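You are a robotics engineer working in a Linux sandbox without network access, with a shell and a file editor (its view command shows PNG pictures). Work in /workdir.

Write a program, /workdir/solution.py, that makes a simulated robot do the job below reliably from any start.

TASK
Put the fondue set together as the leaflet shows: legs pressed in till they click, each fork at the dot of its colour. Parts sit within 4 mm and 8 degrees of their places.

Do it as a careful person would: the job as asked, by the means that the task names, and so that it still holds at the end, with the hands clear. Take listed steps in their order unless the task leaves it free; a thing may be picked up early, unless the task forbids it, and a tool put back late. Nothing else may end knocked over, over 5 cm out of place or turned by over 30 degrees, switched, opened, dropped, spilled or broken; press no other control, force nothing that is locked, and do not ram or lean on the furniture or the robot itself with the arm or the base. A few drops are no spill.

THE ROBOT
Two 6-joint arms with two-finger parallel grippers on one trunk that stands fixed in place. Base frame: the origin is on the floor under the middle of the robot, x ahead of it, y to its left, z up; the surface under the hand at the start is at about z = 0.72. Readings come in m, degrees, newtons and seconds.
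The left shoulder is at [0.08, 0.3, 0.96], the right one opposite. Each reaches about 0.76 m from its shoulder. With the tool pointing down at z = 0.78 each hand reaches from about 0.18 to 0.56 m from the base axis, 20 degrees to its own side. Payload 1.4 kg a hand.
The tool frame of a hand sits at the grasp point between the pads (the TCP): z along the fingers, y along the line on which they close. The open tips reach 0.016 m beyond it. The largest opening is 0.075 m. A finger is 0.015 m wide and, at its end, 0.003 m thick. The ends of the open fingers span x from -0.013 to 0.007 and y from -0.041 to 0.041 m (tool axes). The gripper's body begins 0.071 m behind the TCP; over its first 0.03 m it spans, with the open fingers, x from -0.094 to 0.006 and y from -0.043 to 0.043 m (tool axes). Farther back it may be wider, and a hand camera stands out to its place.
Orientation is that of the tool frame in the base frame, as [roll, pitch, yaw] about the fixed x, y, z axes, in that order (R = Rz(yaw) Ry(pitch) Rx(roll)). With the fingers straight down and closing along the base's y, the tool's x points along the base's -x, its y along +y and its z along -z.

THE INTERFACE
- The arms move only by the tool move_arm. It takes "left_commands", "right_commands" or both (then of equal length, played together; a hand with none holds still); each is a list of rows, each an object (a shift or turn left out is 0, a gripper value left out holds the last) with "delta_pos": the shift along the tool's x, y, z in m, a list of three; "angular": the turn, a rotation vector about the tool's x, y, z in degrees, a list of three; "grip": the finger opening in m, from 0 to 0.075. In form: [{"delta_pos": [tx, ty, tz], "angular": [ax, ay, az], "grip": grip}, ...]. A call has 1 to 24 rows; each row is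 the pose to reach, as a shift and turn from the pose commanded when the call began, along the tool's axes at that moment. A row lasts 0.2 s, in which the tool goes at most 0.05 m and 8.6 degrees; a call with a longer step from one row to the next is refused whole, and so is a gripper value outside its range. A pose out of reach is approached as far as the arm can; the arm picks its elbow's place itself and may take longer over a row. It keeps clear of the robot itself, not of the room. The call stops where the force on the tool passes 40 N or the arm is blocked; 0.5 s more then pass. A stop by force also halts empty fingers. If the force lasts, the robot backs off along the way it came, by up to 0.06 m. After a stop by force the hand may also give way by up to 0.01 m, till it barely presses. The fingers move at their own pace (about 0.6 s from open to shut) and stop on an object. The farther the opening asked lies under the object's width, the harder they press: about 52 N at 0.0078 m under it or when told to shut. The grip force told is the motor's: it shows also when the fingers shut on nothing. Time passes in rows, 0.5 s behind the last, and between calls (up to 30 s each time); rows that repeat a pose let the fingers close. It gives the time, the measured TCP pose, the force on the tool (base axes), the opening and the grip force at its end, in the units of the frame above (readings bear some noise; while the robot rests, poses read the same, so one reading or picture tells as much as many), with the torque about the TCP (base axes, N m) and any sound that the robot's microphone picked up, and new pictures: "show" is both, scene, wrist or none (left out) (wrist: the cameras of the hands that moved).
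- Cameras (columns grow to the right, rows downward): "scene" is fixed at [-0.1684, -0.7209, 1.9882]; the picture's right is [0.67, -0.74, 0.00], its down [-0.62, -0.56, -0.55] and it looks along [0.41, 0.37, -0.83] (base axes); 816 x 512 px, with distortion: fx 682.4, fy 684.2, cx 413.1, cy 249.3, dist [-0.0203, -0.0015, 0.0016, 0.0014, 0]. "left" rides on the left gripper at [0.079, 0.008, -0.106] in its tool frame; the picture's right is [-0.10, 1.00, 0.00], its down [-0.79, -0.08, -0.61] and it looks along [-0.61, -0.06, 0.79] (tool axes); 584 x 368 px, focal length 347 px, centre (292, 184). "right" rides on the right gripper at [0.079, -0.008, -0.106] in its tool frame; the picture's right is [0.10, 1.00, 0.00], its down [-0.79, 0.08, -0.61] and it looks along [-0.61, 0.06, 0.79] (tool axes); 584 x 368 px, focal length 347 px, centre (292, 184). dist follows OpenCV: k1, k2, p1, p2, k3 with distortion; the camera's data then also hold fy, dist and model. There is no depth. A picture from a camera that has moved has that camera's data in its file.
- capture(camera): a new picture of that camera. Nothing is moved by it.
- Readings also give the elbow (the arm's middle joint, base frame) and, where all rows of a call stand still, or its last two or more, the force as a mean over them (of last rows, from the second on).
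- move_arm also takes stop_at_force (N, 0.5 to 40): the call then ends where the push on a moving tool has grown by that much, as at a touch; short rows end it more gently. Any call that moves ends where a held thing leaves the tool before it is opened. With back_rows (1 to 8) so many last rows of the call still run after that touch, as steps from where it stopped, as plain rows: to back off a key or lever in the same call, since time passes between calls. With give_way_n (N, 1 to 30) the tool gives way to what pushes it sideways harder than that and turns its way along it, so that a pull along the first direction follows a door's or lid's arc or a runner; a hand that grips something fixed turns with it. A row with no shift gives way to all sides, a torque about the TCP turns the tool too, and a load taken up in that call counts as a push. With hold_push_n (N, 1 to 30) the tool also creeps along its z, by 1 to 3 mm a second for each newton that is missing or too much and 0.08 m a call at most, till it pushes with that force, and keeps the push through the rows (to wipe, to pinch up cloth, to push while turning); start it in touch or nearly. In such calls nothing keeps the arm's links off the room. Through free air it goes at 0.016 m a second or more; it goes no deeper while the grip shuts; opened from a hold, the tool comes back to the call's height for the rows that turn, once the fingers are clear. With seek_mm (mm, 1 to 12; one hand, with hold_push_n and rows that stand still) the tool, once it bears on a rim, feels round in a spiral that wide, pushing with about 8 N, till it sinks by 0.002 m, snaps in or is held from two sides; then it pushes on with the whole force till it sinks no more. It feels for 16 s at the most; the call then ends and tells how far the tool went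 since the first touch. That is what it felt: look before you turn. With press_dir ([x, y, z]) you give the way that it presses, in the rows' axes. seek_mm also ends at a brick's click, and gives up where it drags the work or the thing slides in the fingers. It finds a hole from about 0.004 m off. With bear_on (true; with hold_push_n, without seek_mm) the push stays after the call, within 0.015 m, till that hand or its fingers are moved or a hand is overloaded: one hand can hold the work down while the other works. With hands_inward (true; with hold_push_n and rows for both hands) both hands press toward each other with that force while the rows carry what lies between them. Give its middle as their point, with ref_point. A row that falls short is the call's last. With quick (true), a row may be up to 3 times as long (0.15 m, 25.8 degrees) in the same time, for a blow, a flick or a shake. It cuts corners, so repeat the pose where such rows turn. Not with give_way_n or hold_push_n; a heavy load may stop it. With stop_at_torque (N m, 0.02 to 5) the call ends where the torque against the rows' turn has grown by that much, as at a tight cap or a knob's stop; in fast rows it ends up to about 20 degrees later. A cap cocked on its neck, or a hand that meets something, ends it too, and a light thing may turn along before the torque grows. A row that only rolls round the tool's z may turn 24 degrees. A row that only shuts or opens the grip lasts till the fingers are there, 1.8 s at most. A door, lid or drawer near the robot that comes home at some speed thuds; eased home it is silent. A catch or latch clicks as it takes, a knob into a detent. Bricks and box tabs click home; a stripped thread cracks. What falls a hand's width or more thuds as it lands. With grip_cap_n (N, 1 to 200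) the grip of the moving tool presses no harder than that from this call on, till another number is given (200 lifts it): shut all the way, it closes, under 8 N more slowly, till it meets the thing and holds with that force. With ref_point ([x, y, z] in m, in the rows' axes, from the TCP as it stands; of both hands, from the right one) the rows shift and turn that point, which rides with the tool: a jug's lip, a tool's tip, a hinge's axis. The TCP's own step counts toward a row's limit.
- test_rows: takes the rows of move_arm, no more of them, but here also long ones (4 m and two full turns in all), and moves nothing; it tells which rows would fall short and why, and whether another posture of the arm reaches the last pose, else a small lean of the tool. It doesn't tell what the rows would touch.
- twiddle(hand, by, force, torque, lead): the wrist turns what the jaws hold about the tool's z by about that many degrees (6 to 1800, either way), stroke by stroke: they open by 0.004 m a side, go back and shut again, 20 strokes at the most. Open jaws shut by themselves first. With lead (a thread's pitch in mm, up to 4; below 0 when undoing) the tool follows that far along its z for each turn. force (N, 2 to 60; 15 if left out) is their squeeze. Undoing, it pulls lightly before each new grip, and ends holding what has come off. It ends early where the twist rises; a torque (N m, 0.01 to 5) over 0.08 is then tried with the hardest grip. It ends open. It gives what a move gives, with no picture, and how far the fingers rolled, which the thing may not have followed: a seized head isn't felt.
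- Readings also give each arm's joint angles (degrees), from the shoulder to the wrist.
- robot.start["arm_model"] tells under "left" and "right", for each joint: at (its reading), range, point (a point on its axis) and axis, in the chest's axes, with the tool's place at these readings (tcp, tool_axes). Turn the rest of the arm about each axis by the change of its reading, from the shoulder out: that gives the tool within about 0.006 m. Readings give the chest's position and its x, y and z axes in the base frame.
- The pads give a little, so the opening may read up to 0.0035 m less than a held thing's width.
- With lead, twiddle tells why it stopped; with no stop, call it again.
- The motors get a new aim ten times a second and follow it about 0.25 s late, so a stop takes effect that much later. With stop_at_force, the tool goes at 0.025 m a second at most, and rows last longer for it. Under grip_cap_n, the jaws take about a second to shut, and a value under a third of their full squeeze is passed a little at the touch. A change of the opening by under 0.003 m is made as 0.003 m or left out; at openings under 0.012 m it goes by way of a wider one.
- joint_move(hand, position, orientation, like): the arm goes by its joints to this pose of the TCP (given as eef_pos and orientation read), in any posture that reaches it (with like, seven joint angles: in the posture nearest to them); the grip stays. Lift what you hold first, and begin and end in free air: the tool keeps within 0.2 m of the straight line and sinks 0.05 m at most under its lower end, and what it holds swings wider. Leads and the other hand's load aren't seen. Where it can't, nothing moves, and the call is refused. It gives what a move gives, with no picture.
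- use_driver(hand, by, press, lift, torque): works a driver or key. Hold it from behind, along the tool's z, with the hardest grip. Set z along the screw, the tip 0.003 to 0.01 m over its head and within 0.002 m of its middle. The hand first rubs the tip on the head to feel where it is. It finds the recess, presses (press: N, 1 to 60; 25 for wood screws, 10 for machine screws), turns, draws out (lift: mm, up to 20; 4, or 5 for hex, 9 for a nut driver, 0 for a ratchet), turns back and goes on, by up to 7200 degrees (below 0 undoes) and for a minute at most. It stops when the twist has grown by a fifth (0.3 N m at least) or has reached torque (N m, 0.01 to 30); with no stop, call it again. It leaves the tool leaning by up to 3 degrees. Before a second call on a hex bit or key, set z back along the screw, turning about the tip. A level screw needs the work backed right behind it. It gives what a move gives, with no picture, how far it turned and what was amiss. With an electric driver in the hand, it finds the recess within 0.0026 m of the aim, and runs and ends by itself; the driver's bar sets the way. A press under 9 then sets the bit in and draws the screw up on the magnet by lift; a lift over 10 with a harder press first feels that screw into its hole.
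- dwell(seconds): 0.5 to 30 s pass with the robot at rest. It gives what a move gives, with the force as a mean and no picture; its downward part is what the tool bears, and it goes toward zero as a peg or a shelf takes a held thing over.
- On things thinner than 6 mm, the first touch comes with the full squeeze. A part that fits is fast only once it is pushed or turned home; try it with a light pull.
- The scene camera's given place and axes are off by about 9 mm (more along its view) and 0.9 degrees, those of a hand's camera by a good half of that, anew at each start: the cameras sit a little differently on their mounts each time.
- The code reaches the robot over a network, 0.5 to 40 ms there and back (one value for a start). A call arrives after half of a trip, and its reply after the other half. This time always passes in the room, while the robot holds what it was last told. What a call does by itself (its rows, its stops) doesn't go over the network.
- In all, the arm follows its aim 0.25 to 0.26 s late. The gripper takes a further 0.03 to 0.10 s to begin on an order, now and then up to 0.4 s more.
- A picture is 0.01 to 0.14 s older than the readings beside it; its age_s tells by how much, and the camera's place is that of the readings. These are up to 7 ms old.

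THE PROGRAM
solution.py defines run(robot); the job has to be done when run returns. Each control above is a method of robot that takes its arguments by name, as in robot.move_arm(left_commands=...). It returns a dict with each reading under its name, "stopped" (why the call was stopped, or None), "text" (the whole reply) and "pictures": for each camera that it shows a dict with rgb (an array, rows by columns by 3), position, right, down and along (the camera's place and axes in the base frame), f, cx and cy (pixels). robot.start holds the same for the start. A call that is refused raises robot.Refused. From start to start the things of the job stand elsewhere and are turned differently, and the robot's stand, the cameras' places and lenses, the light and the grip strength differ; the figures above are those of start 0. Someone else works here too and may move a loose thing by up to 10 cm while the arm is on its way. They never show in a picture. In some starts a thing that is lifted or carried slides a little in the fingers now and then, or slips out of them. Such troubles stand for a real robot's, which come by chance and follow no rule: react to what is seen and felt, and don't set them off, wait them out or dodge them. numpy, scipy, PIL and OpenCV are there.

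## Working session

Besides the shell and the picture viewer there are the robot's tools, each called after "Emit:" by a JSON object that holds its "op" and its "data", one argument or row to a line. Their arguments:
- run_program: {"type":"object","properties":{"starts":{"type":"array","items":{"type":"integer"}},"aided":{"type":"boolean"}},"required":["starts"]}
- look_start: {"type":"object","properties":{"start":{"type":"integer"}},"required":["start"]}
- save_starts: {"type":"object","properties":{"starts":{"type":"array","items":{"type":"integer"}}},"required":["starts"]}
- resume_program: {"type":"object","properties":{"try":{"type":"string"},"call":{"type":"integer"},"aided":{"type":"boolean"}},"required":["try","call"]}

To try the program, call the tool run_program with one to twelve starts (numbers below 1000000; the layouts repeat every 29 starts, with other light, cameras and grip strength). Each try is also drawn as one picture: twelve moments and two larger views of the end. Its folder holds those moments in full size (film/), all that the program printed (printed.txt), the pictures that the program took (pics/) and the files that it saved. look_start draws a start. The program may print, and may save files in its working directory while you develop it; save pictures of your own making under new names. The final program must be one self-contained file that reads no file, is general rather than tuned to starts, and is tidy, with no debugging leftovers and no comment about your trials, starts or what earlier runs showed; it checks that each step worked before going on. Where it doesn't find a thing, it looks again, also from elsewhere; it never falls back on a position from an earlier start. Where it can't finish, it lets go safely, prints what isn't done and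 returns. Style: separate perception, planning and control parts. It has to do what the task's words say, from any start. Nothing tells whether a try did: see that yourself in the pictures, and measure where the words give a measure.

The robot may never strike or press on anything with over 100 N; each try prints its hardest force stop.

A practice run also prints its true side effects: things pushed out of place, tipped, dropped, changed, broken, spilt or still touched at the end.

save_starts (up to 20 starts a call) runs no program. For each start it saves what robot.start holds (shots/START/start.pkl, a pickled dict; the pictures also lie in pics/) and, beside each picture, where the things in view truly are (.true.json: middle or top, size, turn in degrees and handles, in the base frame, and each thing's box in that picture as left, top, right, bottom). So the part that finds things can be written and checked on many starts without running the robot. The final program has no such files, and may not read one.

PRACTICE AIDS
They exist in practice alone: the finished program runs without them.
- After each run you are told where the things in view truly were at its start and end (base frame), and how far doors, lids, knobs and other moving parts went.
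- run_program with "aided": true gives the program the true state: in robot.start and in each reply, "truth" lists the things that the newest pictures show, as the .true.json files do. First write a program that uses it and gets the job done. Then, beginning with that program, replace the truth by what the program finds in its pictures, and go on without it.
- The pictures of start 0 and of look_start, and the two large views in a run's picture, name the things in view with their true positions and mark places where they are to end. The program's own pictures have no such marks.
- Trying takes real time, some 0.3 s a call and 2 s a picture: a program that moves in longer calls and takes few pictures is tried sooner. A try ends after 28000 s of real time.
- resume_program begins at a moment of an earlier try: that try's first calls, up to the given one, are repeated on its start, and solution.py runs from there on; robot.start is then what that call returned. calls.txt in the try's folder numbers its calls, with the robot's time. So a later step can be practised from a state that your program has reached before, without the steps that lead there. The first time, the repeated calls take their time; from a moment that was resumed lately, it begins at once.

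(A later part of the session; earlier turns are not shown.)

```bash
cd /workdir; cat src/b_arm.py src/g_control.py | grep -v '# dev$'
```

```text
from a_geometry import *

# =============================================================================
# The robot: kinematics, the shape of a hand, and the errors of its readings
# =============================================================================

SIDES = ("left", "right")
SIGN = {"left": -1, "right": 1}
SHOULDER = {"left": np.array([0.06, 0.3, 0.96]), "right": np.array([0.06, -0.3, 0.96])}
JOINT_LOW = np.array([-148, -88, 2, -88, 2, -118.0])
JOINT_HIGH = np.array([173, 118, 175, 88, 178, 118.0])
SHOULDER_OUT, UPPER_ARM, FOREARM, WRIST = 0.02, 0.264, np.array([0.245, 0, 0.06]), 0.0739
STRAIGHT = np.degrees(np.arctan2(FOREARM[2], FOREARM[0]))     # the elbow's angle at full stretch
LEAST_BEND = 13.0         # with a straighter elbow the arm no longer follows its commands
WRIST_TO_TCP = np.array([0.0437, 0, 0.1664])
FINGERS_DOWN = np.diag([-1.0, 1.0, -1.0])
OPEN = 0.075
CAMERA_MOUNT = {"left": pose(turn([-28.47, -31.38, 91.60]), [0.0794, 0.0081, -0.106]),
                "right": pose(turn([-30.58, -27.78, 81.25]), [0.0790, -0.0078, -0.106])}


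def other(side):
    return "left" if side == "right" else "right"


def attitude(azimuth, tilt, roll=0.0):
    """Fingers leaning out by tilt toward the azimuth; without roll they close level."""
    return rot_z(azimuth) @ rot_y(-tilt) @ rot_z(roll) @ FINGERS_DOWN


def forward(side, q):
    """The tool's pose, the places of shoulder, elbow and both wrist joints, and the wrist's axes."""
    s, q = SIGN[side], np.moveaxis(np.asarray(q, float), -1, 0)
    swing = rot_z(s * q[0])
    wrist = swing @ rot_y(q[1] + q[2] + q[3] - 180)
    links = [swing[..., 0] * SHOULDER_OUT, (swing @ rot_y(q[1]))[..., 2] * UPPER_ARM,
             swing @ rot_y(q[1] + q[2] - 90) @ FOREARM, -WRIST * wrist[..., 2]]
    places = SHOULDER[side] + np.cumsum(links, 0)
    R = wrist @ rot_x(-s * (q[4] - 90)) @ rot_z(-s * q[5]) @ FINGERS_DOWN
    return pose(R, places[-1] + R @ WRIST_TO_TCP), places, wrist


def solve(side, T):
    """Joint angles for a tool pose, and the degrees that they have to spare (below zero: out of reach)."""
    s, R = SIGN[side], T[..., :3, :3]
    w = T[..., :3, 3] - R @ WRIST_TO_TCP - SHOULDER[side]
    swing = bearing(w)
    M = rot_z(-swing) @ R @ FINGERS_DOWN
    pitch = np.arctan2(M[..., 0, 2], M[..., 2, 2])
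    r, z = np.hypot(w[..., 0], w[..., 1]) - SHOULDER_OUT + WRIST * np.sin(pitch), w[..., 2] + WRIST * np.cos(pitch)
    fore = np.hypot(FOREARM[0], FOREARM[2])
    cosine = (r * r + z * z - UPPER_ARM ** 2 - fore ** 2) / (2 * UPPER_ARM * fore)
    bend = np.arccos(np.clip(cosine, -1, np.cos(np.radians(LEAST_BEND))))
    lift = np.arctan2(r, z) - np.arctan2(fore * np.sin(bend), UPPER_ARM + fore * np.cos(bend))
    elbow = bend + np.radians(STRAIGHT)
    q = np.degrees(np.stack([np.radians(s * swing), lift, elbow, pitch + np.pi - lift - elbow,
                             np.pi / 2 + s * np.arcsin(np.clip(M[..., 1, 2], -1, 1)),
                             -s * np.arctan2(M[..., 1, 0], M[..., 1, 1])], -1))
    slack = np.minimum(q - JOINT_LOW, JOINT_HIGH - q).min(-1)
    return q, np.minimum(slack, (UPPER_ARM + fore - np.hypot(r, z)) / MM - 2)


def finger_outline(gap):
    """The edges of the fingers that the hand's own camera sees."""
    shape = Shape()
    for s in (1, -1):
        def at(*corners):
            return [(x, s * (gap / MM / 2 + y), z) for x, y, z in corners]
        shape.line(*at((5.5, 0, 15.4), (-5, 0, 15.5), (-17.3, 0, 1.8), (-43.3, 0, -38.4)))
        shape.line(*at((5.5, 0, 15.4), (5.5, 2.6, 15.4), (7, 6.5, -13.2), (8.7, 21.8, -54.2)))
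        shape.block(at((3.5, 0, 14), (-5, 0, 14), (-17, 0, 1), (-43, 0, -39), (3, 0, -57), (3, 2, 5), (3, 15, -57)))
    return shape.box((-90, 7), (-70, 70), (-80, -65), edges=False)


def hand_solid(gap, whole=False):
    """What a hand hides: its fingers and their slide, and with whole also its motor and camera."""
    shape, half = Shape(), gap / MM / 2
    for s in (1, -1):
        def at(*corners):
            return [(x, s * (half + y), z) for x, y, z in corners]
        waist = [(7, 6.5, -13.2), (7, 0, -13.2), (-27, 0, -13.2)]
        shape.block(at((5.5, 0, 15.6), (-5, 0, 15.6), (5.5, 2.6, 15.6), (-17.3, 0, 1.8), *waist))
        shape.block(at((8.7, 22, -54.2), (9, 24, -66), (9, 0, -66), (-62, 0, -66), (-62, 15, -66), *waist))
    width = max(half + 26, 45)
    shape.box((-94, 10), (-width, width), (-100, -64), edges=False)
    if whole:
        shape.tube((-200, -100), 33, at=(-45, 0), edges="").box((-15, 104), (-24, 24), (-136, -96), edges=False)
    return shape


FINGER_PROFILE = np.array([(5.5, 15.6), (-5, 15.6), (-18, 2), (-35, -18), (-52, -31), (-75, -42), (-96, -46),
                           (-96, -66), (9, -66), (7, -13)], float)       # x and z in the tool's frame, mm


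def _finger_points():
    """Points on one finger whose pad lies at y = 0."""
    rim = [np.linspace(a, b, 1 + int(norm(b - a) / (4 if max(a[1], b[1]) > 0 else 8)), endpoint=False)
           for a, b in zip(FINGER_PROFILE, np.roll(FINGER_PROFILE, -1, 0))]
    face = [(x, z) for x in range(-1, -90, -8) for z in (9, 2, -6, -14, -24, -34, -46)
            if cv2.pointPolygonTest(FINGER_PROFILE.astype(np.float32), (x, z), True) > 3]
    x, z = np.vstack([*rim, face]).T
    thickness = np.interp(z, (-66, -54, -13, 15.6), (25, 22, 6.5, 2.6))
    return np.vstack([np.c_[x, 0 * x, z], np.c_[x, thickness, z]]) * MM


def _hand_balls():
    """Centres and radii of the balls that cover a hand without its fingers."""
    slide = [(x, y, -70, 15) for x in np.linspace(-84, -3, 6) for y in np.linspace(-32, 32, 5)]
    motor = [(-45, 0, z, 32) for z in range(-95, -200, -20)]
    stick = [(x, 0, -122, 10) for x in range(-10, 80, 10)]
    camera = [(*(np.array([79.2, 0, -106]) + rot_y(-38) @ corner), 5)
              for corner in product((-7.5, 0, 7.5), (-16, -5, 5, 16), (-18, -4))]
    return np.array([*slide, *motor, *stick, *camera]) * MM


FINGER_POINTS, HAND_BALLS = _finger_points(), _hand_balls()


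def hand_balls(gap):
    """Rows of x, y, z and radius that cover a hand with this opening, in the tool's frame."""
    finger = np.c_[FINGER_POINTS + (0, gap / 2, 0), np.zeros(len(FINGER_POINTS))]
    return np.vstack([finger, finger * (1, -1, 1, 1), HAND_BALLS])


def arm_balls(side, q):
    """For each row of joint angles, the balls that cover the arm from the elbow to the wrist's motor."""
    _, (_, elbow, knuckle, wrist), axes = forward(side, q)
    centres = [elbow + (knuckle - elbow) * share for share in np.linspace(0, 1, 7)]
    centres += [(knuckle + wrist) / 2, wrist + axes[..., 0] * 0.05, wrist + axes[..., 0] * 0.075]
    centres = np.stack(centres, -2)
    return np.concatenate([centres, np.full(centres.shape[:-1] + (1,), 0.038)], -1)


def trunk(margin):
    """The robot's shoulder plate, mast and shoulders, grown by so many mm."""
    shape = Shape().box((-100, 161 + margin), (-433 - margin, 433 + margin), (790 - margin, 851 + margin), edges=False)
    for at, top, radius in (((-40, 0), 2000, 33), ((60, 300), 1003, 63), ((60, -300), 1003, 63)):
        shape.tube((830, top + margin), radius + margin, at=at, edges="")
    return Body(shape, np.eye(4), "trunk")


TRUNK, KEEP_OUT = trunk(0), trunk(7)      # the robot refuses to take a hand, by its readings, into the latter


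def arm_body(side, reading, tool, gap, margin=0.0):
    """The whole arm as one body, for the other arm to keep clear of and as a screen to its camera."""
    shape = hand_solid(gap, whole=True)
    _, places, axes = forward(side, solve(side, reading)[0])
    ends = apply(inverse(reading), [*places, places[-1] + axes[:, 0] * 0.095])
    for a, b in zip(ends, ends[1:]):
        shape.tube((-25, norm(b - a) / MM + 10), 40 + margin / MM, frame=pose(align(UP, b - a), a), edges="")
    if margin:
        shape.box((-96 - margin / MM, 100 + margin / MM), np.array([-1, 1]) * (gap / 2 + 0.025 + margin) / MM,
                  (-135, -60), edges=False)
    return Body(shape, tool, side + " arm")


class Calibration:
    """Learns, from pictures of a known body, where one hand truly is for each reading."""

    SCATTER = np.r_[[0.8 * MM] * 3, np.radians([0.15] * 3)]    # what the model cannot explain
    OFFSETS = np.array([0.5, 0.35, 0.25, 3.0, 1.5, 2.8])       # how far the joints' zeros may be off
    SAG = np.array([0, -1.2, 0, -4.9, -7.9, 0])                # degrees that a joint gives for a metre of lever
    FOOTING = np.array([[2.25, 0, 0, 4.12, -0.66, 0.08], [-6.97, 0, 0, 0.1, 3.02, -0.57],
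                        [-0.79, 0, 0, -0.48, -0.1, 0.15]])     # mm that the readings' origin moves with each zero

    def __init__(self, side):
        self.side = side
        self.mount = CAMERA_MOUNT[side]
        self.weights = np.eye(self.basis(forward(side, [0, 0, 90, 60, 90, 0])[0]).shape[1])[0]
        self.sightings = []

    def basis(self, T):
        """Pose errors: first the usual one, then those from joint zeros, sag, footing, links and the camera's seat."""
        q = solve(self.side, T)[0]
        s, R, shoulder = SIGN[self.side], T[:3, :3], SHOULDER[self.side]
        _, places, wrist = forward(self.side, q)
        axes = np.array([s * UP, wrist[:, 1], wrist[:, 1], wrist[:, 1], -s * wrist[:, 0], s * R[:, 2]])
        origins = np.array([shoulder, *places, places[-1]])

        def turns(origin, axes):
            return np.radians(np.vstack([np.cross(axes, T[:3, 3] - origin).T, np.transpose(axes)]))

        def shifts(columns):
            return np.vstack([columns * MM, 0 * columns])

        joints, tilts, mirror = turns(origins, axes), turns(shoulder, np.eye(3)[:2]), np.diag([1.0, s, 1.0])
        sag = joints * np.cross(axes, apply(T, [-0.03, 0, -0.1]) - origins)[:, 2]
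        usual = sag @ self.SAG - 1.02 * tilts[:, 1] + shifts(mirror) @ (-1.3, -1.5, -1.8)
        links = [rot_z(s * q[0]) @ rot_y(angle) for angle in (q[1], q[1] + q[2])] + [wrist]
        return np.column_stack([usual, (joints + shifts(mirror @ self.FOOTING)) * self.OFFSETS, sag[:, 1:5] * (0.4, 0.4, 1.5, 5),
                                shifts(np.eye(3)) * 1.2, tilts * 0.25, *(shifts(link) * 0.35 for link in links),
                                shifts(R) * 0.6, turns(apply(T, self.mount[:3, 3]), R.T) * 0.18])

    def truth(self, reading):
        return nudged(reading, self.basis(reading) @ self.weights)

    def reading(self, truth):
        T = truth
        for _ in range(3):
            T = nudged(truth, -self.basis(T) @ self.weights)
        return T

    def note(self, reading, camera, covariance):
        """Records that the camera was found at this pose, so surely, at this reading."""
        truth = camera @ inverse(self.mount)
        doubt = 3 * carried(truth[:3, 3] - camera[:3, 3]) @ covariance @ carried(truth[:3, 3] - camera[:3, 3]).T
        white = np.linalg.inv(np.linalg.cholesky(doubt + np.diag(self.SCATTER ** 2)))
        self.sightings.append([white, self.basis(reading), reading, truth])


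def carried(lever):
    """Turns the step of a pose into the step of a point that rides with it at this lever."""
    carry = np.eye(6)
    carry[:3, 3:] = np.cross(np.eye(3), lever).T
    return carry


def learn(calibrations, landmark=None):
    """Fits the arms' errors to their sightings, trusting the odd ones less.

    A landmark, on which all sightings were taken, is shifted and turned on the table to suit them.
    """
    size = len(calibrations[0].weights) - 1
    total = size * len(calibrations) + 3
    rows = []
    for n, calibration in enumerate(calibrations):
        for white, basis, reading, truth in calibration.sightings:
            A = np.zeros((6, total))
            A[:, n * size:(n + 1) * size] = basis[:, 1:]
            if landmark:
                A[:, -3:] = -carried(truth[:3, 3] - landmark.place)[:, [0, 1, 5]] * (0.03, 0.03, 0.1)
            rows.append((white @ A, white @ (step_between(reading, truth) - basis[:, 0])))
    if not rows:
        return
    A, y = (np.array(column) for column in zip(*rows))
    trust = np.ones(len(rows))
    for _ in range(5):
        weighted = (A * trust[:, None, None]).reshape(-1, total)
        x = np.linalg.solve(np.eye(total) + weighted.T @ A.reshape(-1, total), weighted.T @ y.ravel())
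        trust = 1 / (1 + (norm(A @ x - y, axis=1) / 4) ** 4)
    for n, calibration in enumerate(calibrations):
        calibration.weights = np.r_[1, x[n * size:(n + 1) * size]]
    if landmark:
        before, landmark.pose = landmark.pose, nudged(landmark.pose, [0.03 * x[-3], 0.03 * x[-2], 0, 0, 0, 0.1 * x[-1]])
        for calibration in calibrations:
            for sighting in calibration.sightings:
                sighting[3] = landmark.pose @ inverse(before) @ sighting[3]
from f_planning import *

# =============================================================================
# Control: moving the arms by what their readings tell
# =============================================================================


class Trouble(Exception):
    """A step went wrong; the job looks at how things stand and tries again."""


class Lost(Trouble):
    """A thing is not where it was thought to be."""

    def __init__(self, thing, why):
        super().__init__(why)
        self.thing = thing


class Misheld(Trouble):
    """The held part has to be put down and gripped anew."""


class NoWay(Trouble):
    """No clear way leads to where an arm is to go."""


class Bumped(Trouble):
    """An arm has met something that it did not expect."""


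class Link:
    """The robot and the last thing that it told."""

    def __init__(self, robot):
        self.robot, self.reply = robot, robot.start
        self.clicks = 0           # how many clicks have been heard

    def move(self, control, **arguments):
        """Moves an arm by one of the robot's controls. Returns why it stopped short, or None."""
        try:
            self.reply = getattr(self.robot, control)(**arguments)
        except self.robot.Refused as refusal:
            raise Trouble(f"a move was refused: {refusal}") from refusal
        self.clicks += bool(re.search("heard.*(snap|click)", self.reply["text"]))
        return self.reply["stopped"] or ("out of reach" if "out of reach" in self.reply["text"] else None)


class Arm:
    """One arm. Its methods take true poses of the tool and turn them into commands."""

    BACKLASH = np.array([0.04, 0.16, 0.08, 0.22, 0.25, 0.25])     # degrees by which friction holds each joint back

    def __init__(self, link, side):
        self.link, self.side = link, side
        self.calibration = Calibration(side)
        self.bias = np.zeros(6)           # what the last picture showed the calibration to be off by here
        self.command = self.reading
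        self.aim = self.joints            # where the command holds the joints, but for the scatter of each move
        self.drag = np.zeros(6)           # how far friction now holds them back
        self.own = Room([KEEP_OUT], -np.inf)
        self.wood = np.zeros(3)           # the tint that the table has for this hand's camera
        self.claims = []                  # poses to which the tool is about to go, for the other arm to leave free
        self.barred = []                  # poses on the way to which it has met something
        self.part = self.held = None      # what the fingers hold, and its pose in the tool's frame
        self.width = 0.0                  # its width between the pads

    def told(self, name):
        return self.link.reply[f"{self.side}_{name}"]

    @property
    def reading(self):
        return pose(Rotation.from_euler("xyz", self.told("orientation"), degrees=True).as_matrix(), self.told("eef_pos"))

    @property
    def joints(self):
        return solve(self.side, self.reading)[0]

    @property
    def tool(self):
        return self.truth_for(self.reading)

    @property
    def gap(self):
        return self.told("finger_gap")

    @property
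    def force(self):
        return np.array(self.told("force"))

    @property
    def mount(self):
        return self.calibration.mount

    def body(self, margin=0.0):
        return arm_body(self.side, self.reading, self.tool, self.gap, margin)

    def space(self):
        """The bodies that the other arm has to keep clear of."""
        return [self.body(0.015), *(arm_body(self.side, self.reading_for(T), T, self.gap, 0.01) for T in self.claims)]

    def truth_for(self, reading):
        return nudged(self.calibration.truth(reading), self.bias)

    def reading_for(self, tool):
        return self.calibration.reading(nudged(tool, -self.bias))

    def reaches(self, tool, gap=0.05):
        reading = self.reading_for(tool)
        return solve(self.side, reading)[1] > SLACK and (
            reading[0, 3] > 0.33 or self.own.clearance(self.side, reading[None], gap)[0] > 0.002)

    @property
    def grasp(self):
        """The Grip that the fingers have on what they hold."""
        return Grip(inverse(self.held), self.width, 0.0)

    def hold(self, part):
        """Notes that a part, or none, rides with the tool from now on."""
        self.part, self.held = part, part and inverse(self.tool) @ part.pose

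    def set_bias(self, bias, carry=True):
        self.bias = bias
        if self.part and carry:
            self.part.pose = self.tool @ self.held

    def command_for(self, q):
        """The command that would hold the joints at these angles if they had no friction."""
        return nudged(self.command, step_between(*forward(self.side, [self.aim + self.drag, q])[0]))

    def expect(self, commands):
        """Works out where these commands will leave the joints, and their friction."""
        free = forward(self.side, self.aim + self.drag)[0]
        path = [nudged(free, step_between(self.command, command)) for command in commands]
        for q in solve(self.side, np.array(path))[0]:
            self.drag = np.clip(q - self.aim, -self.BACKLASH, self.BACKLASH)
            self.aim = q - self.drag

    def play(self, commands, grip=None, **options):
        """Sends commanded poses, one a row. Returns why the arm stopped short, or None."""
        stopped = None
        self.expect(commands)
        for first in range(0, len(commands), 24):
            steps = inverse(self.command) @ np.array(commands[first:first + 24])
            rows = [{"delta_pos": step[:3, 3].tolist(), "angular": turn_of(step[:3, :3]).tolist()} for step in steps]
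            if grip is not None:
                rows = [dict(row, grip=float(np.clip(grip, 0, OPEN))) for row in rows]
            stopped = self.link.move("move_arm", **{f"{self.side}_commands": rows}, **options)
            self.command = self.reading if stopped else pose(commands[first:first + 24][-1][:3, :3], self.reading[:3, 3])
            if stopped:
                break
        if self.told("joint angles")[3] < STRAIGHT:
            self.bend_elbow()
        surprise = apart(forward(self.side, self.aim)[0], self.reading)[0]
        self.aim += (self.joints - self.aim) * (1.0 if stopped or options else np.clip(surprise / 0.004, 0.35, 1))
        self.set_bias(self.bias)
        if self.part and ("left the tool" in (stopped or "") or self.gap < max(0.3 * self.width, self.width - 0.005)):
            part = self.part
            self.hold(None)
            part.pose = raised(part.pose, self.tool[2, 3] - 0.022 - part.skin[:, 2].max())      # it is at least this far down
            raise Lost(part, f"the {part.name} slipped out of the fingers")
        return stopped

    def bend_elbow(self):
        """Rows cannot bring back an elbow that has gone through its full stretch, but a move by the joints can."""
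        goal = shifted(self.reading, unit(SHOULDER[self.side] - self.reading[:3, 3]) * 0.006 + UP * 0.008)
        self.link.move("joint_move", hand=self.side, position=goal[:3, 3].tolist(),
                       orientation=Rotation.from_matrix(goal[:3, :3]).as_euler("xyz", degrees=True).tolist(),
                       like=np.insert(solve(self.side, goal)[0], 2, 0).tolist())
        self.command = pose(goal[:3, :3], self.reading[:3, 3])

    def slide(self, tool, pace=0.012, onward=None):
        """Moves straight to a pose nearby, so many metres a row, allowing for the joints' friction.

        With onward, the friction is then taken up for a move in that direction, which will so keep its line.
        """
        q = solve(self.side, self.reading_for(tool))[0]
        goal = self.command_for(q + np.where(np.abs(q - self.aim) > 0.04, self.BACKLASH * np.sign(q - self.aim), self.drag))
        shares = eased(max(apart(self.command, goal)[0] / pace, np.abs(q - self.aim).max() / 3))
        commands = [between(self.command, goal, share) for share in shares]
        if onward is not None:
            ahead = solve(self.side, self.reading_for(shifted(tool, onward * 0.006)))[0] - q
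            commands += [goal, self.command_for(q + np.clip(ahead, -self.BACKLASH, self.BACKLASH))]
        return self.play(commands)

    def miss(self, tool, levers=np.zeros((1, 3))):
        """How far some points that ride with the tool are from where this pose puts them; height counts less."""
        return norm((apply(tool, levers) - apply(self.tool, levers)) * (1, 1, 0.4), axis=1).max()

    def settle(self, tool, tolerance, levers=np.zeros((1, 3)), tries=3, onward=None):
        """Corrects the command till the miss is small. Returns False if the hand seems to have met something."""
        force = self.force
        for n in range(tries):
            before = self.miss(tool, levers)
            if before < tolerance and (n or onward is None):
                break
            stopped = self.slide(tool, onward=onward)
            if stopped or norm(self.force - force) > 14 or self.miss(tool, levers) > max(0.006, 0.8 * before):
                return False
        return True

    def follow(self, tool):
        """Moves straight to a pose, getting back on the line after each stretch."""
        start = self.tool
        count = 1 + int(apart(start, tool)[0] / 0.03)
        for n in range(count):
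            stopped = self.slide(between(start, tool, (n + 1) / count))
            if stopped:
                raise Trouble(f"the {self.side} hand was stopped: {stopped}")

    def press(self, force, rows, path=(), direction=-UP, **options):
        """Creeps down till the tool pushes with this force, then keeps that push along a path of the tool."""
        steps = [self.command @ inverse(self.reading_for(path[0])) @ self.reading_for(tool) for tool in path]
        return self.play([self.command] * rows + steps, hold_push_n=force, press_dir=(direction @ self.tool[:3, :3]).tolist(), **options)

    def drag_along(self, way):
        """Slides what the fingers pinch over the table. It is borne up lightly meanwhile, or it would wedge."""
        start, asked = self.tool[:3, 3], np.zeros(3)
        for _ in range(3 + int(norm(way) / 0.025)):
            left = (start + way - self.tool[:3, 3]) * (1, 1, 0)
            if norm(left) < 0.005 or norm(asked + left - way) > 0.05:
                break
            step = unit(left) * min(norm(left), 0.025)
            sink = UP * max(self.tool[2, 3] - start[2] - 0.002, 0)
            stopped = self.press(1, 0, [shifted(self.tool, (step - sink) * share) for share in np.linspace(0, 1, 9)], UP)
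            if stopped:
                return
            asked += step
        self.slide(shifted(self.tool, (self.tool[:3, 3] - start - asked) * (0.7, 0.7, -1)))     # takes the strain off

    def swing(self, q, pace):
        """Moves by the joints to these angles, so many metres a row. Returns why it stopped short, or None."""
        start = solve(self.side, self.command)[0]
        path = forward(self.side, np.linspace(start, q, 25))[0]
        rows = max(max(distance / pace, angle / (pace * 190)) for distance, angle in map(apart, path, path[1:])) * 24
        shares = eased(max(rows, np.abs(q - start).max() / 8))[:, None]
        return self.play(list(forward(self.side, start + (q - start) * shares)[0]))

    def travel(self, corners, pace=0.035):
        """Moves by the joints through these corners. If it meets something, it goes back to the last one."""
        for last, corner in zip(corners, corners[1:]):
            stopped = self.swing(corner, pace)
            if stopped:
                self.barred.append(self.truth_for(forward(self.side, corners[-1])[0]))
                self.swing(last, pace / 2)
                raise Bumped(f"the {self.side} arm stopped on its way: {stopped}")

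    def grip(self, gap):
        self.play([self.command], gap)


def eased(rows):
    """Shares of a way, one a row, for a move that takes so many rows at full speed and starts and ends gently."""
    count = int(np.ceil(rows + (2.0 if rows > 1 else 0.0 if rows > 0 else 1.0)))
    speeds = np.minimum(np.minimum(np.arange(count), np.arange(count)[::-1]) + 1, 3)
    return np.cumsum(speeds) / speeds.sum()
```

```bash
cd /workdir; cat src/c_models.py
```

```text
from b_arm import *

# =============================================================================
# The fondue set: the shapes of its parts, how they may be gripped, where they belong
# =============================================================================

TABLE, MAT = 0.720, 0.729                 # heights of the table and of the mat that the parts come on
BOARD, RAIL, RACK = 17.6, 140.0, 121.5    # mm: tops of the base's board, of its rail and of the fork rack
CENTRE = (-17.5, 0.0)                     # mm in the base's frame, whose x points at the rail
SOCKETS = [tuple(CENTRE + 68.2 * heading(a)[:2]) for a in (0, 120, 240)]
CUP_RINGS = [(x, y) for y in (-113.4, 113.4) for x in (-19.5, -104.9)]
SLOT = 36.1                               # mm from fork to fork
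PITCH = [SLOT * (k - 2.5) for k in range(6)]
HOLES, DOTS = [(123.7, y) for y in PITCH], [(112.3, y) for y in PITCH]
LEG_SHOULDER, FORK_TIP, FORK_TOP = 84.7, -114.5, 83.5
HANDLE_BEARING = 155.0                    # the pot's handle in the leaflet's view from above


def base_shape():
    shape, x, y = Shape(), 142.6, 147.5
    for s, z in product((1, -1), (0, BOARD)):
        shape.line((s * x, 20 - y, z), (s * x, y - 20, z)).line((20 - x, s * y, z), (x - 20, s * y, z))
    shape.box((-x, x), (-y, y), (0, BOARD), edges=False)
    shape.tube((BOARD, BOARD + 5.3), 30.8, 27.5, CENTRE, edges="TtBb")
    for at in CUP_RINGS:
        shape.tube((BOARD, BOARD + 4.2), 26.8, 23.65, at, edges="TtBb")
    for at in SOCKETS:
        shape.tube((BOARD, BOARD + 15.2), 10.6, 6.5, at)
    shape.box((106.5, 134.7), (-125.6, 125.6), (128.5, RAIL))
    for side in ((111.8, 123.3), (-123.3, -111.8)):
        shape.box((111.8, 130.1), side, (BOARD, 128.5))
    for hole, dot in zip(HOLES, DOTS):
        shape.circle(RAIL, 4, hole).circle(RAIL + 0.3, 5, dot)
    return shape


def rack_shape():
    shape = Shape().box((-125.2, 125.2), (-13.2, 13.2), (109.5, RACK))
    for side in ((111, 122.6), (-122.6, -111)):
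        shape.box(side, (-9.2, 9.2), (0, 109.5))
    return shape


def ring_shape():
    shape = Shape().tube((0, 12.3), 51.6, 45.2, edges="TtBbw")
    for angle in (0, 120, 240):
        frame = pose(rot_z(angle))
        shape.tube((0, 8.5), 8.7, 4.2, (68, 0), frame).box((50.6, 60.5), (-4.8, 4.8), (0, 8.5), frame, edges=False)
        for y in (4.8, -4.8):
            shape.line((52, y, 8.5), (59, y, 8.5), frame=frame)
    return shape


def handle_shape():
    frame = pose(rot_y(90), (0.066, 0, 0.0565))
    return Shape().tube((0, 19.3), 5, frame=frame, edges="w").tube((19.3, 82), (7.7, 9.9), frame=frame, edges="TBw")


def pot_shape():
    return (Shape().tube((17, 76.3), 66.3, 63.6, edges="Ttbw").tube((6, 17), (55, 66.3), edges="")
            .tube((0, 6), 44, edges="").joined(HANDLE, np.eye(4)))


def guard_shape():
    return (Shape().tube((0, 3.8), 61, 55, edges="").tube((3.8, 6.4), 68.5, 55, edges="TB")
            .tube((6.4, 9), (68.5, 39.5), (55, 37), edges="").tube((7, 23.1), 39.5, 37.1, edges="Ttbw"))


BASE, RACK_SHAPE, HANDLE = base_shape(), rack_shape(), handle_shape()
BASE_BULK = base_shape().box((106.5, 134.7), (-125, 125), (BOARD, 128.5), edges=False)   # no reaching under the rail
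HOLDER = Shape().tube((0, 19), 11.9, 6.75)
LEAFLET = (Shape().line((0, -214, 0), (0, 214, 0), (0, 214, 303), (0, -214, 303), (0, -214, 0), frame=pose(rot_y(28.4)))
           .box((0, 20), (-214, 214), (0, 303), pose(rot_y(28.4)), edges=False))
# These are in the rack's frame: the rack and the legs' holders are fixed to the mat.
MAT_SHAPE = Shape().box((-139, 220), (-21, 885), (-9, 0), edges=False)
TABLE_TOP = Shape().box((-164, 700), (-290, 925), (-20, 40), edges=False)
NEXT_TABLE = Shape().box((-50, 800), (1025, 1500), (-20, 100), edges=False)
RIGHT_SIDE = (Shape().box((-900, -290), (-500, 25), (-729, 500), edges=False)
              .box((-900, 900), (-500, -310), (-729, 900), edges=False))      # the chest of drawers and the wall
RACK_FROM_BASE = np.array([-0.04, -0.43, 0])                                  # roughly
HOLDERS_AT = (0.19, 0.804, 0)
ELBOW_ROOM = Shape().tube((-50, 100), 120, edges="")      # the space that a hand needs round a part


@dataclass
class Grip:
    """A way to hold a part: the tool's pose in the part's frame, and the width between the pads."""
    tool: np.ndarray
    width: float
    cost: float
    shut: np.ndarray = None       # the tool's pose in the part's frame once the pads have turned the part
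    span: float = None            # what the open fingers have to pass before that

    def __post_init__(self):
        if self.shut is None:
            self.shut, self.span = self.tool, self.width


def pinch(point, azimuth, tilt, level, short=0.0, most=12.0):
    """The tool's pose when the fingertips' lowest corner is level with a point (mm) of the part.

    The upright line through that point crosses the middle of the pads so many mm higher up, or
    lies beyond their middle by short; the pads reach past it by so many mm at the most.
    """
    R = attitude(0, tilt)
    u, _, v = R @ np.insert(FINGER_PROFILE[[0, 1, 2, 3, -1]], 1, 0, axis=1).T
    share = (v.min() + level - v) / (np.roll(v, -1) - v + 1e-9)
    crossings = (u + share * (np.roll(u, -1) - u))[(share >= 0) & (share < 1)]
    middle = np.clip(crossings.mean(), *((crossings.max() - most, np.inf) if tilt > 0 else (-np.inf, crossings.min() + most)))
    return pose(rot_z(azimuth) @ R, (np.array(point) - rot_z(azimuth) @ (middle + short * np.sign(tilt), 0, v.min())) * MM)


def grips_across(width, heights, level, tilts, lean_cost, shorts=(0,)):
    """Grips across a round part; heights maps each height of the fingertips to its cost."""
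    return [Grip(pinch((0, 0, z), 0, tilt, level(z), short), width * MM,
                 cost + lean_cost * ((tilt - 10) / 30) ** 2 + 0.25 * short)
            for z, cost in heights.items() for tilt in tilts for short in shorts if not short or abs(tilt) >= 40]


def grips_at_stretch(radius, top, flare, deep=15.0):
    """Grips on the near wall of a vessel that the arm only just reaches. They tip it up as they shut."""
    def tool(lean, roll):
        R = attitude(0, lean, roll)
        return pose(R, ((-radius, 0, top) - R @ (-4, 0, 15.6 - deep) - rot_y(-lean)[:, 0] * span(lean) / 2) * MM)

    def span(lean):
        return deep * np.tan(np.radians(lean - flare))

    return [Grip(tool(flare + lean, roll), 5 * MM, 0.06 * lean + 0.1, tool(flare, roll), span(flare + lean) * MM)
            for lean, roll in product((30, 35, 40, 45, 50, 55), (90, -90))]


def grips_with_tips(width, heights):
    """Grips that reach only just past the axis of a rod, and so can take it off the table."""
    grips = []
    for z, tilt in product(heights, (*range(-135, -29, 15), 30, 45, 60, 70, 80, 90, 105, 120, 135)):
        R = attitude(0, tilt)
        corners = np.insert(FINGER_PROFILE, 1, 0, axis=1) @ R.T
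        tip = corners[np.argmax(corners[:, 0] * tilt)]
        grips.append(Grip(pose(R, ((np.sign(tilt) * (width / 2 - 2.3), 0, z) - tip) * MM), width * MM, 1.0))
    return grips


def grips_when_fallen(width, z):
    """Grips across a round part that lies on its side or upside down."""
    return [Grip(pose(R, (UP * z - R @ (-3, 0, 7)) * MM), width * MM, 1.0)
            for R in (attitude(0, sign * tilt) for sign in (1, -1) for tilt in (45, 60, 75, 90, 110, 130, 145))]


def grips_on_wall(radius, width, z, level, angles, tilts, lean_cost):
    """Grips with one finger inside a round wall and one outside."""
    return [Grip(pinch(radius * heading(angle) + UP * z, angle + way, tilt, level, most=np.inf), width * MM,
                 lean_cost * ((tilt - 10) / 30) ** 2)
            for angle in angles for way in (90, -90) for tilt in tilts]


@dataclass(eq=False)
class Kind:
    """A kind of part."""
    name: str
    shape: Shape
    grips: list
    turns: np.ndarray     # the turns about its axis that leave it looking the same
    depth: float          # how far it goes down into its place
    play: float           # how far off it may be and still go in
    colours: dict         # the least share that each of its colours has in a picture of it
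    count: int = 1
    drops: tuple = (0,)   # how far over its place it may be let go, the best first
    level: float = 0.011  # the height at which its colours show best from above

    @property
    def is_rod(self):
        return self.name in ("leg", "fork")

    @property
    def is_round(self):
        return self.turns is ROUND

    @property
    def holds(self):
        """Its grips as they are once the fingers have shut."""
        return [Grip(grip.shut, grip.width, grip.cost) for grip in self.grips]

    def resting(self, R, spot):
        """Its pose when it is turned like this and rests with its middle over a spot."""
        middle = R @ self.shape.bounds.mean(0)
        return pose(R, spot - middle * (1, 1, 0) - UP * (self.shape.skin @ R[2]).min())


ROUND = np.arange(0, 360, 10.0)
TILTS = (-60, -50, -40, -30, -20, -10, 0, 10, 20, 30, 40, 45, 50, 54, 57, 60)
LEANS = (-10, 5, 20, 35, 45)
KINDS = {kind.name: kind for kind in (
    Kind("burner", Shape().tube((0, 29.7), 26.05, 22.65).tube((0, 4), 22.65, edges="T"),
         grips_across(51.8, {10: 0, 17: 0.4}, lambda z: 8, TILTS, 0.5, (0, 8, 15)) + grips_at_stretch(24.4, 29.7, 0)
         + grips_when_fallen(51.8, 15), ROUND, 5.3 * MM, 1.6 * MM, {"grey": 0.06, "black": 0}, level=0.028),
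    Kind("tin", Shape().tube((0, 35.2), 21.35, edges="TBw").circle(35.4, 18.9),
         grips_across(42.7, {26.5: 0, 23: 0.8, 15: 1}, lambda z: 5, TILTS, 0.4, (0, 7)) + grips_when_fallen(42.7, 17),
         ROUND, 25 * MM, 1.0 * MM, {"blue": 0.12}, drops=(0.003, 0.005, 0.007)),
    Kind("cover", Shape().tube((0, 24.9), 29.85, 26.8, edges="TBw").tube((23.9, 26.9), 28, 11.7, edges="Ttb"),
         grips_across(59.7, {6: 0, 13: 0.4}, lambda z: 8, TILTS, 0.8, (0, 8)) + grips_when_fallen(59.7, 12),
         ROUND, 8 * MM, 0.7 * MM, {"brass": 0.4}),
    Kind("snuffer", Shape().tube((0, 4.5), 10, edges="").tube((4.5, 7.3), 19.6, edges="TBw")
         .tube((7.3, 26), 7.3, edges="TBw"),
         grips_across(14.6, {11: 0, 15: 0.5}, lambda z: 7, TILTS, 0.5) + grips_when_fallen(14.6, 19),
         ROUND, 4.5 * MM, 1.5 * MM, {"grey": 0.25}),
    Kind("leg", Shape().tube((0, LEG_SHOULDER), 5.7, edges="TBw").tube((LEG_SHOULDER, 96.3), 2.95, edges="Tw"),
         grips_across(11.4, {45: 0, 57: 0.1, 68: 0.4}, lambda z: 10, TILTS, 0.3) + grips_with_tips(11.4, (15, 45, 60, 75)),
         ROUND, 15.2 * MM, 0.8 * MM, {"black": 0.4}, 3),
    Kind("cup", Shape().tube((0, 34.4), (20.5, 26.8), (17.4, 24)).tube((0, 4.6), 17.9, edges="T"),
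         grips_across(53, {19: 0, 24: 0.5}, lambda z: 34 - z, TILTS, 0.3, (0, 8)) + grips_at_stretch(25.4, 34.4, 10.4)
         + grips_when_fallen(50, 19), ROUND, 4.2 * MM, 3 * MM, {"green": 0.1, "grey": 0}, 4, level=0.028),
    Kind("fork", Shape().tube((0, FORK_TOP), (6.55, 6.85), edges="TBw").circle(65.6, 6.85).tube((-9, 0), 3.7, edges="w")
         .tube((-17, -9), (1.6, 3.7), edges="w").tube((-88, -17), 1.6, edges="w").tube((FORK_TIP, -88), 3, edges=""),
         grips_across(13.6, {18: 0.1, 33: 0, 48: 0.2}, lambda z: 10, (20, 30, 40, 50, 55, 60, 65, 70), 0.1)
         + grips_with_tips(13.6, (8, 24, 40, 56, 74)), ROUND, -FORK_TIP * MM, 1.2 * MM, {"orange": 0.15}, 6),
    Kind("ring", ring_shape(), grips_on_wall(48.4, 6.4, 2.5, 9.8, (35, 48, 60, 72, 85), LEANS, 0.6),
         np.array([0, 120, 240.0]), 11.6 * MM, 1.2 * MM, {"black": 0.3}),
    Kind("pot", pot_shape(), grips_on_wall(65, 4.5, 53, 23, range(40, 321, 20), LEANS, 0.6),
         np.array([0.0]), 6 * MM, 1.2 * MM, {"grey": 0.1, "orange": 0.05}, level=0.04),
    Kind("guard", guard_shape(), grips_on_wall(38.3, 2.4, 12, 11, (0,), LEANS, 0.6), ROUND, 3.8 * MM, 1.5 * MM,
         {"grey": 0.25}))}


FORKS_IN_RACK = [pose(p=(x * MM, 0, RACK * MM)) for x in PITCH]
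HOLDERS_IN_ROW = [pose(p=(0, y * MM, 0)) for y in (-50, 0, 50)]
FULL_RACK, FULL_HOLDERS = rack_shape(), Shape()
for _frame in FORKS_IN_RACK:
    FULL_RACK.joined(KINDS["fork"].shape, _frame)
for _frame in HOLDERS_IN_ROW:
    FULL_HOLDERS.joined(HOLDER, _frame).joined(KINDS["leg"].shape, _frame)


class Part(Body):
    """One part of the set."""

    def __init__(self, kind, T):
        super().__init__(kind.shape, T, kind.name)
        self.kind = kind
        self.origin = T           # where it was last taken from
        self.seat = None          # where it sits, once it is in its place

    @property
    def stuck(self):
        """How far it has to be drawn along its axis to come free: a rod stands only in a hole."""
        return self.kind.depth + 0.004 if self.kind.is_rod and tilt_of(self.pose) < 25 else 0.0


def on_base(base, at, z, angle=0.0):
    """The pose of something that stands at this point (mm) of the base."""
    return base.pose @ pose(rot_z(angle), np.r_[at, z] * MM)


@dataclass(eq=False)
class Seat:
    """The place of one part: on the base or on another part, at a point (mm) and a turn in the base's axes."""
    kind: Kind
    base: Body
    bearer: Body
    at: tuple
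    angle: float = 0.0
    wants: Part = None    # the part that belongs here, where not any of its kind will do

    @property
    def clear(self):
        """How far over this place a part is free of all that stands there; the tin stands out of the burner."""
        return self.kind.depth + (0.015 if self.kind.name == "cover" else 0.004)

    @property
    def pose(self):
        return pose(self.base.pose[:3, :3], self.bearer.place) @ pose(rot_z(self.angle), np.multiply(self.at, MM))

    def holds(self, T):
        """Whether a part seen at this pose sits in this place. One that has missed it stands higher, or tilts."""
        offset, turned = T[:3, 3] - self.pose[:3, 3], np.abs(wrap(yaw_of(T) - yaw_of(self.pose) - self.kind.turns)).min()
        is_sunk = -0.006 < offset[2] < 0.0036 and norm(offset[:2]) + 1.5 * max(offset[2], 0) < 0.0065
        return is_sunk and tilt_of(T) < 5 and turned < 5.5

    def snug(self, T):
        """The pose nearest to T that the play of this place allows; only a fork can lean in it."""
        middle = UP * self.kind.shape.bounds[:, 2].mean()
        offset = apply(T, middle) - apply(self.pose, middle)
        aside = unit(offset[:2]) * min(norm(offset[:2]), 1.2 * self.kind.play)
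        level = pose(rot_z(yaw_of(T)), self.pose[:3, 3] + np.r_[aside, np.clip(offset[2], -0.003, 0.002)])
        return T if self.kind.name == "fork" else level


STEPS = {"burner": (None, [(*CENTRE, BOARD)]),
         "tin": ("burner", [(0, 0, 4.3)]),
         "cover": ("burner", [(0, 0, 22)]),
         "snuffer": ("cover", [(0, 0, 22.2)]),
         "leg": (None, [(*at, BOARD) for at in SOCKETS]),
         "cup": (None, [(*at, BOARD) for at in CUP_RINGS]),
         "fork": (None, [(*at, RAIL) for at in HOLES]),
         "ring": (None, [(*CENTRE, BOARD + LEG_SHOULDER)]),
         "pot": ("ring", [(0, 0, 6.3)]),
         "guard": ("pot", [(0, 0, 72.5)])}      # the leaflet's steps: what each kind of part sits on, and where


class Scene:
    """What is known of the things on the table."""

    def __init__(self):
        self.base = self.rack = self.leaflet = None
        self.holders, self.parts = [], []
        self.lost = []            # the things that have to be found again

    def named(self, name):
        return [part for part in self.parts if part.name == name]

    def things(self, *without):
        """The bodies that a camera can see."""
        return [body for body in (self.base, self.rack, self.leaflet, *self.holders, *self.parts)
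                if body and body not in without]

    def seats(self, name):
        """The places for the parts of one kind."""
        bearer, points = STEPS[name]
        return [Seat(KINDS[name], self.base, self.named(bearer)[0] if bearer else self.base, point,
                     HANDLE_BEARING * (name == "pot")) for point in points]

    def assembly(self):
        return [self.base, *(part for part in self.parts if part.seat)]

    def landmarks(self):
        """The base and the parts that stand still on it."""
        return [body for body in self.assembly() if body.name != "fork"]

    def loose(self, name=None):
        """The parts, of one kind or of all, that are not in their places."""
        return [part for part in self.parts if not part.seat and name in (None, part.name)]

    def is_on_base(self, part):
        """Whether a part is on the base, over it or close by."""
        return (np.abs(apply(inverse(self.base.pose), part.middle)[:2]) < BASE.bounds[1, :2] + 0.04).all()

    def move_base(self, T):
        """Notes that the base, with all that sits on it, stands at this pose."""
        shift = pose(rot_z(yaw_of(T)), (*T[:2, 3], MAT)) @ inverse(self.base.pose)
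        for body in self.assembly():
            body.pose = shift @ body.pose

    def missing(self):
        """The kinds of which not all parts have been found."""
        return [kind for kind in KINDS.values() if len(self.named(kind.name)) < kind.count]

    def ground(self, points):
        """The height of the table, the mat or the board at each of these points."""
        heights = np.full(len(points), TABLE)
        for body, shape, top in ((self.rack, MAT_SHAPE, MAT), (self.base, BASE, MAT + BOARD * MM)):
            if body:
                local = apply(inverse(body.pose), points)[:, :2]
                heights[((local > shape.bounds[0, :2]) & (local < shape.bounds[1, :2])).all(1)] = top
        return heights

    def obstacles(self, *without):
        """The bodies that a hand has to keep clear of."""
        bodies = [Body(BASE_BULK, body.pose, body.name) if body is self.base else body for body in self.things(*without)]
        if self.rack:
            return bodies + [Body(shape, self.rack.pose) for shape in (MAT_SHAPE, NEXT_TABLE, RIGHT_SIDE)]
        return bodies + [Body(RIGHT_SIDE, pose(p=base.place + RACK_FROM_BASE)) for base in bodies]
```

```bash
cd /workdir; tail -45 runs/032_start163/log.txt | cut -c1-170; cat ck.py; cat show.py; cat rw
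```

```text
[499] measure 2 0.66 slid [0.0,-0.1,0.3] [0.3,0.8,0.0] bias [-1.3,0.5,-0.7] gap 52.10
[499] hover [0.2,-0.1,19.5] tilt 7.32 yaw 0.29
[500] MET out of reach [-1.1,0.0,-1.2] 5.17 5.20
[502] measure 2 0.67 slid [0.0,0.0,-0.1] [0.0,-0.1,0.0] bias [-1.0,0.4,-0.9] gap 52.10
[502] hover [0.3,-0.0,19.5] tilt 7.20 yaw 0.30
[503] MET out of reach [-0.3,0.9,0.6] 5.16 5.55
[505] measure 2 0.57 slid [-0.7,0.1,0.7] [0.1,-1.0,-0.3] bias [-1.1,-0.2,-0.5] gap 52.10
[505] hover [1.1,1.4,20.6] tilt 6.02 yaw 0.59
[506] MET out of reach [1.5,-0.8,-1.8] 5.98 6.58
[508] measure 2 0.56 slid [-0.1,0.1,0.2] [0.0,0.1,-0.0] bias [-1.4,-0.1,-0.7] gap 52.10
[508] hover [1.7,2.2,21.0] tilt 5.98 yaw 0.80
[510] MET out of reach [-0.9,0.1,2.8] 7.99 7.71
[512] measure 2 0.57 slid [0.1,-0.0,-0.1] [0.0,0.0,0.0] bias [-1.0,-0.5,-0.8] gap 52.10
[512] hover [2.3,2.8,22.6] tilt 5.92 yaw 1.02
[514] MET out of reach [0.9,0.9,-1.4] 8.02 8.00
[516] measure 2 0.60 slid [0.2,0.0,-0.3] [-0.0,0.0,0.1] bias [-0.3,-0.3,-1.2] gap 52.10
[516] hover [3.3,2.1,23.3] tilt 5.93 yaw 0.47
[518] MET out of reach [1.6,0.1,-0.6] 9.01 8.90
[520] measure 2 0.56 slid [-0.1,-0.2,0.1] [-0.0,-0.1,-0.1] bias [-0.2,0.1,-1.3] gap 52.10
[520] hover [3.9,2.5,25.6] tilt 5.71 yaw 0.52
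[522] MET out of reach [-0.1,-0.2,1.7] 10.26 10.46
[524] measure 2 0.55 slid [-0.0,0.2,0.0] [-0.1,-0.1,0.0] bias [-0.2,0.1,-1.4] gap 52.10
[524] hover [5.1,3.4,27.0] tilt 5.26 yaw 0.13
[526] MET out of reach [-0.4,-0.1,2.2] 10.66 10.86
[528] measure 2 0.58 slid [-0.1,-0.5,0.3] [0.1,0.3,-0.1] bias [-0.6,-0.2,-1.8] gap 52.10
[528] hover [5.2,3.1,28.6] tilt 4.44 yaw 0.12
[530] MET out of reach [0.6,-0.4,1.2] 11.99 11.99
[532] measure 2 0.57 slid [0.0,-0.0,-0.0] [0.2,-0.1,-0.3] bias [-0.3,-0.8,-1.8] gap 52.10
[532] hover [5.7,3.6,30.4] tilt 4.19 yaw 0.13
[534] MET out of reach [0.6,-1.1,1.8] 10.92 10.98
[536] measure 2 0.59 slid [-0.0,-0.0,0.0] [0.1,-0.1,0.2] bias [-0.0,-0.9,-1.7] gap 52.10
[536] hover [5.0,2.9,30.2] tilt 3.89 yaw -0.24
[538] MET out of reach [-0.9,0.3,3.0] 12.44 12.33
[540] measure 2 0.61 slid [-0.6,-0.1,1.1] [-0.1,-0.0,0.9] bias [-1.4,-0.7,-1.3] gap 52.10
[540] hover [4.6,4.1,33.5] tilt 3.82 yaw -0.56
[542] MET out of reach [-0.5,0.0,2.7] 12.30 12.75
[542] Trouble the cup does not go into its place
[543] CHECKPOINT trouble cpu 154 t 777
[543] Trouble there is no place to put the cup down
[544] CHECKPOINT trouble cpu 154 t 778
[544] Trouble there is no place to put the cup down
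[545] CHECKPOINT trouble cpu 155 t 780
[545] Trouble there is no place to put the cup down
[546] CHECKPOINT trouble cpu 155 t 782
[546] Trouble there is no place to put the cup down
from show import *
class R: count=0
def job(d,n):
    j=devhooks.load(glob.glob(f'runs/{d}*/ck_{n}.pkl')[0],R())[0];return j
def gaps(j,a,tool=None):
    r=j.room(a);t=a.tool if tool is None else tool
    out=[(round(Room([b],-9).clearance(a.side,t[None],a.gap)[0]*1000),b.name) for b in r.bodies];return [o for o in out if o[0]<25]
import os;os.environ['OMP_NUM_THREADS']='1'
import sys;sys.path.insert(0,'/workdir/src')
from j_job import *
from tools import draw,mont
import devhooks,glob
np.set_printoptions(precision=2,suppress=True,linewidth=170)
def pixels(d,v): v.rgb=cv2.imdecode(v.rgb,1)
def get(d,n):
    d=glob.glob(f'runs/{d}*')[0] if not d.startswith('runs') else d
    f=glob.glob(f'{d}/shots/{int(n):04d}_*.pkl')[0];V,B,O=devhooks.load(f)
    for v in V: pixels(d,v)
    return V,B,O,os.path.basename(f)[:-4]
if __name__=='__main__':
    # show.py RUN zoom n1 n2 ...   (zoom 1 = whole picture)
    d=sys.argv[1];z=int(sys.argv[2]);ims=[];lab=[]
    for n in sys.argv[3:]:
        V,B,O,name=get(d,n)
        for v in V: ims.append(draw(v,B,O,z,(440,368) if z>1 else None));lab.append(name+v.tag[1][0])
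    mont(ims,3 if z>1 else 2,'v/a.png',1,lab)
#!/bin/bash
# rw RUN from to side: condensed raw readings
f=$(ls -d /workdir/runs/$1*|head -1)/raw.txt
python3 - "$f" $2 $3 ${4:-right} <<'P'
import sys,re
f,a,b,s=sys.argv[1],int(sys.argv[2]),int(sys.argv[3]),sys.argv[4]
for l in open(f):
    n=int(l.split()[0])
    if a<=n<=b:
        g=lambda k:(re.search(s+'_'+k+r': (\[.*?\]|\S+)',l) or [0,''])[1].replace(' ','')
        h=l.split('|')[0];x=re.findall(r'heard[^;]*|out of reach[^;]*',l)
        print(n,re.sub(r", 'press_dir': \[.*?\]",'',h[len(str(n))+10:]).replace("'",'').replace(' ','')[:60],g('eef_pos'),g('force'),g('finger_gap'),*[y[:60] for y in x])
P
```

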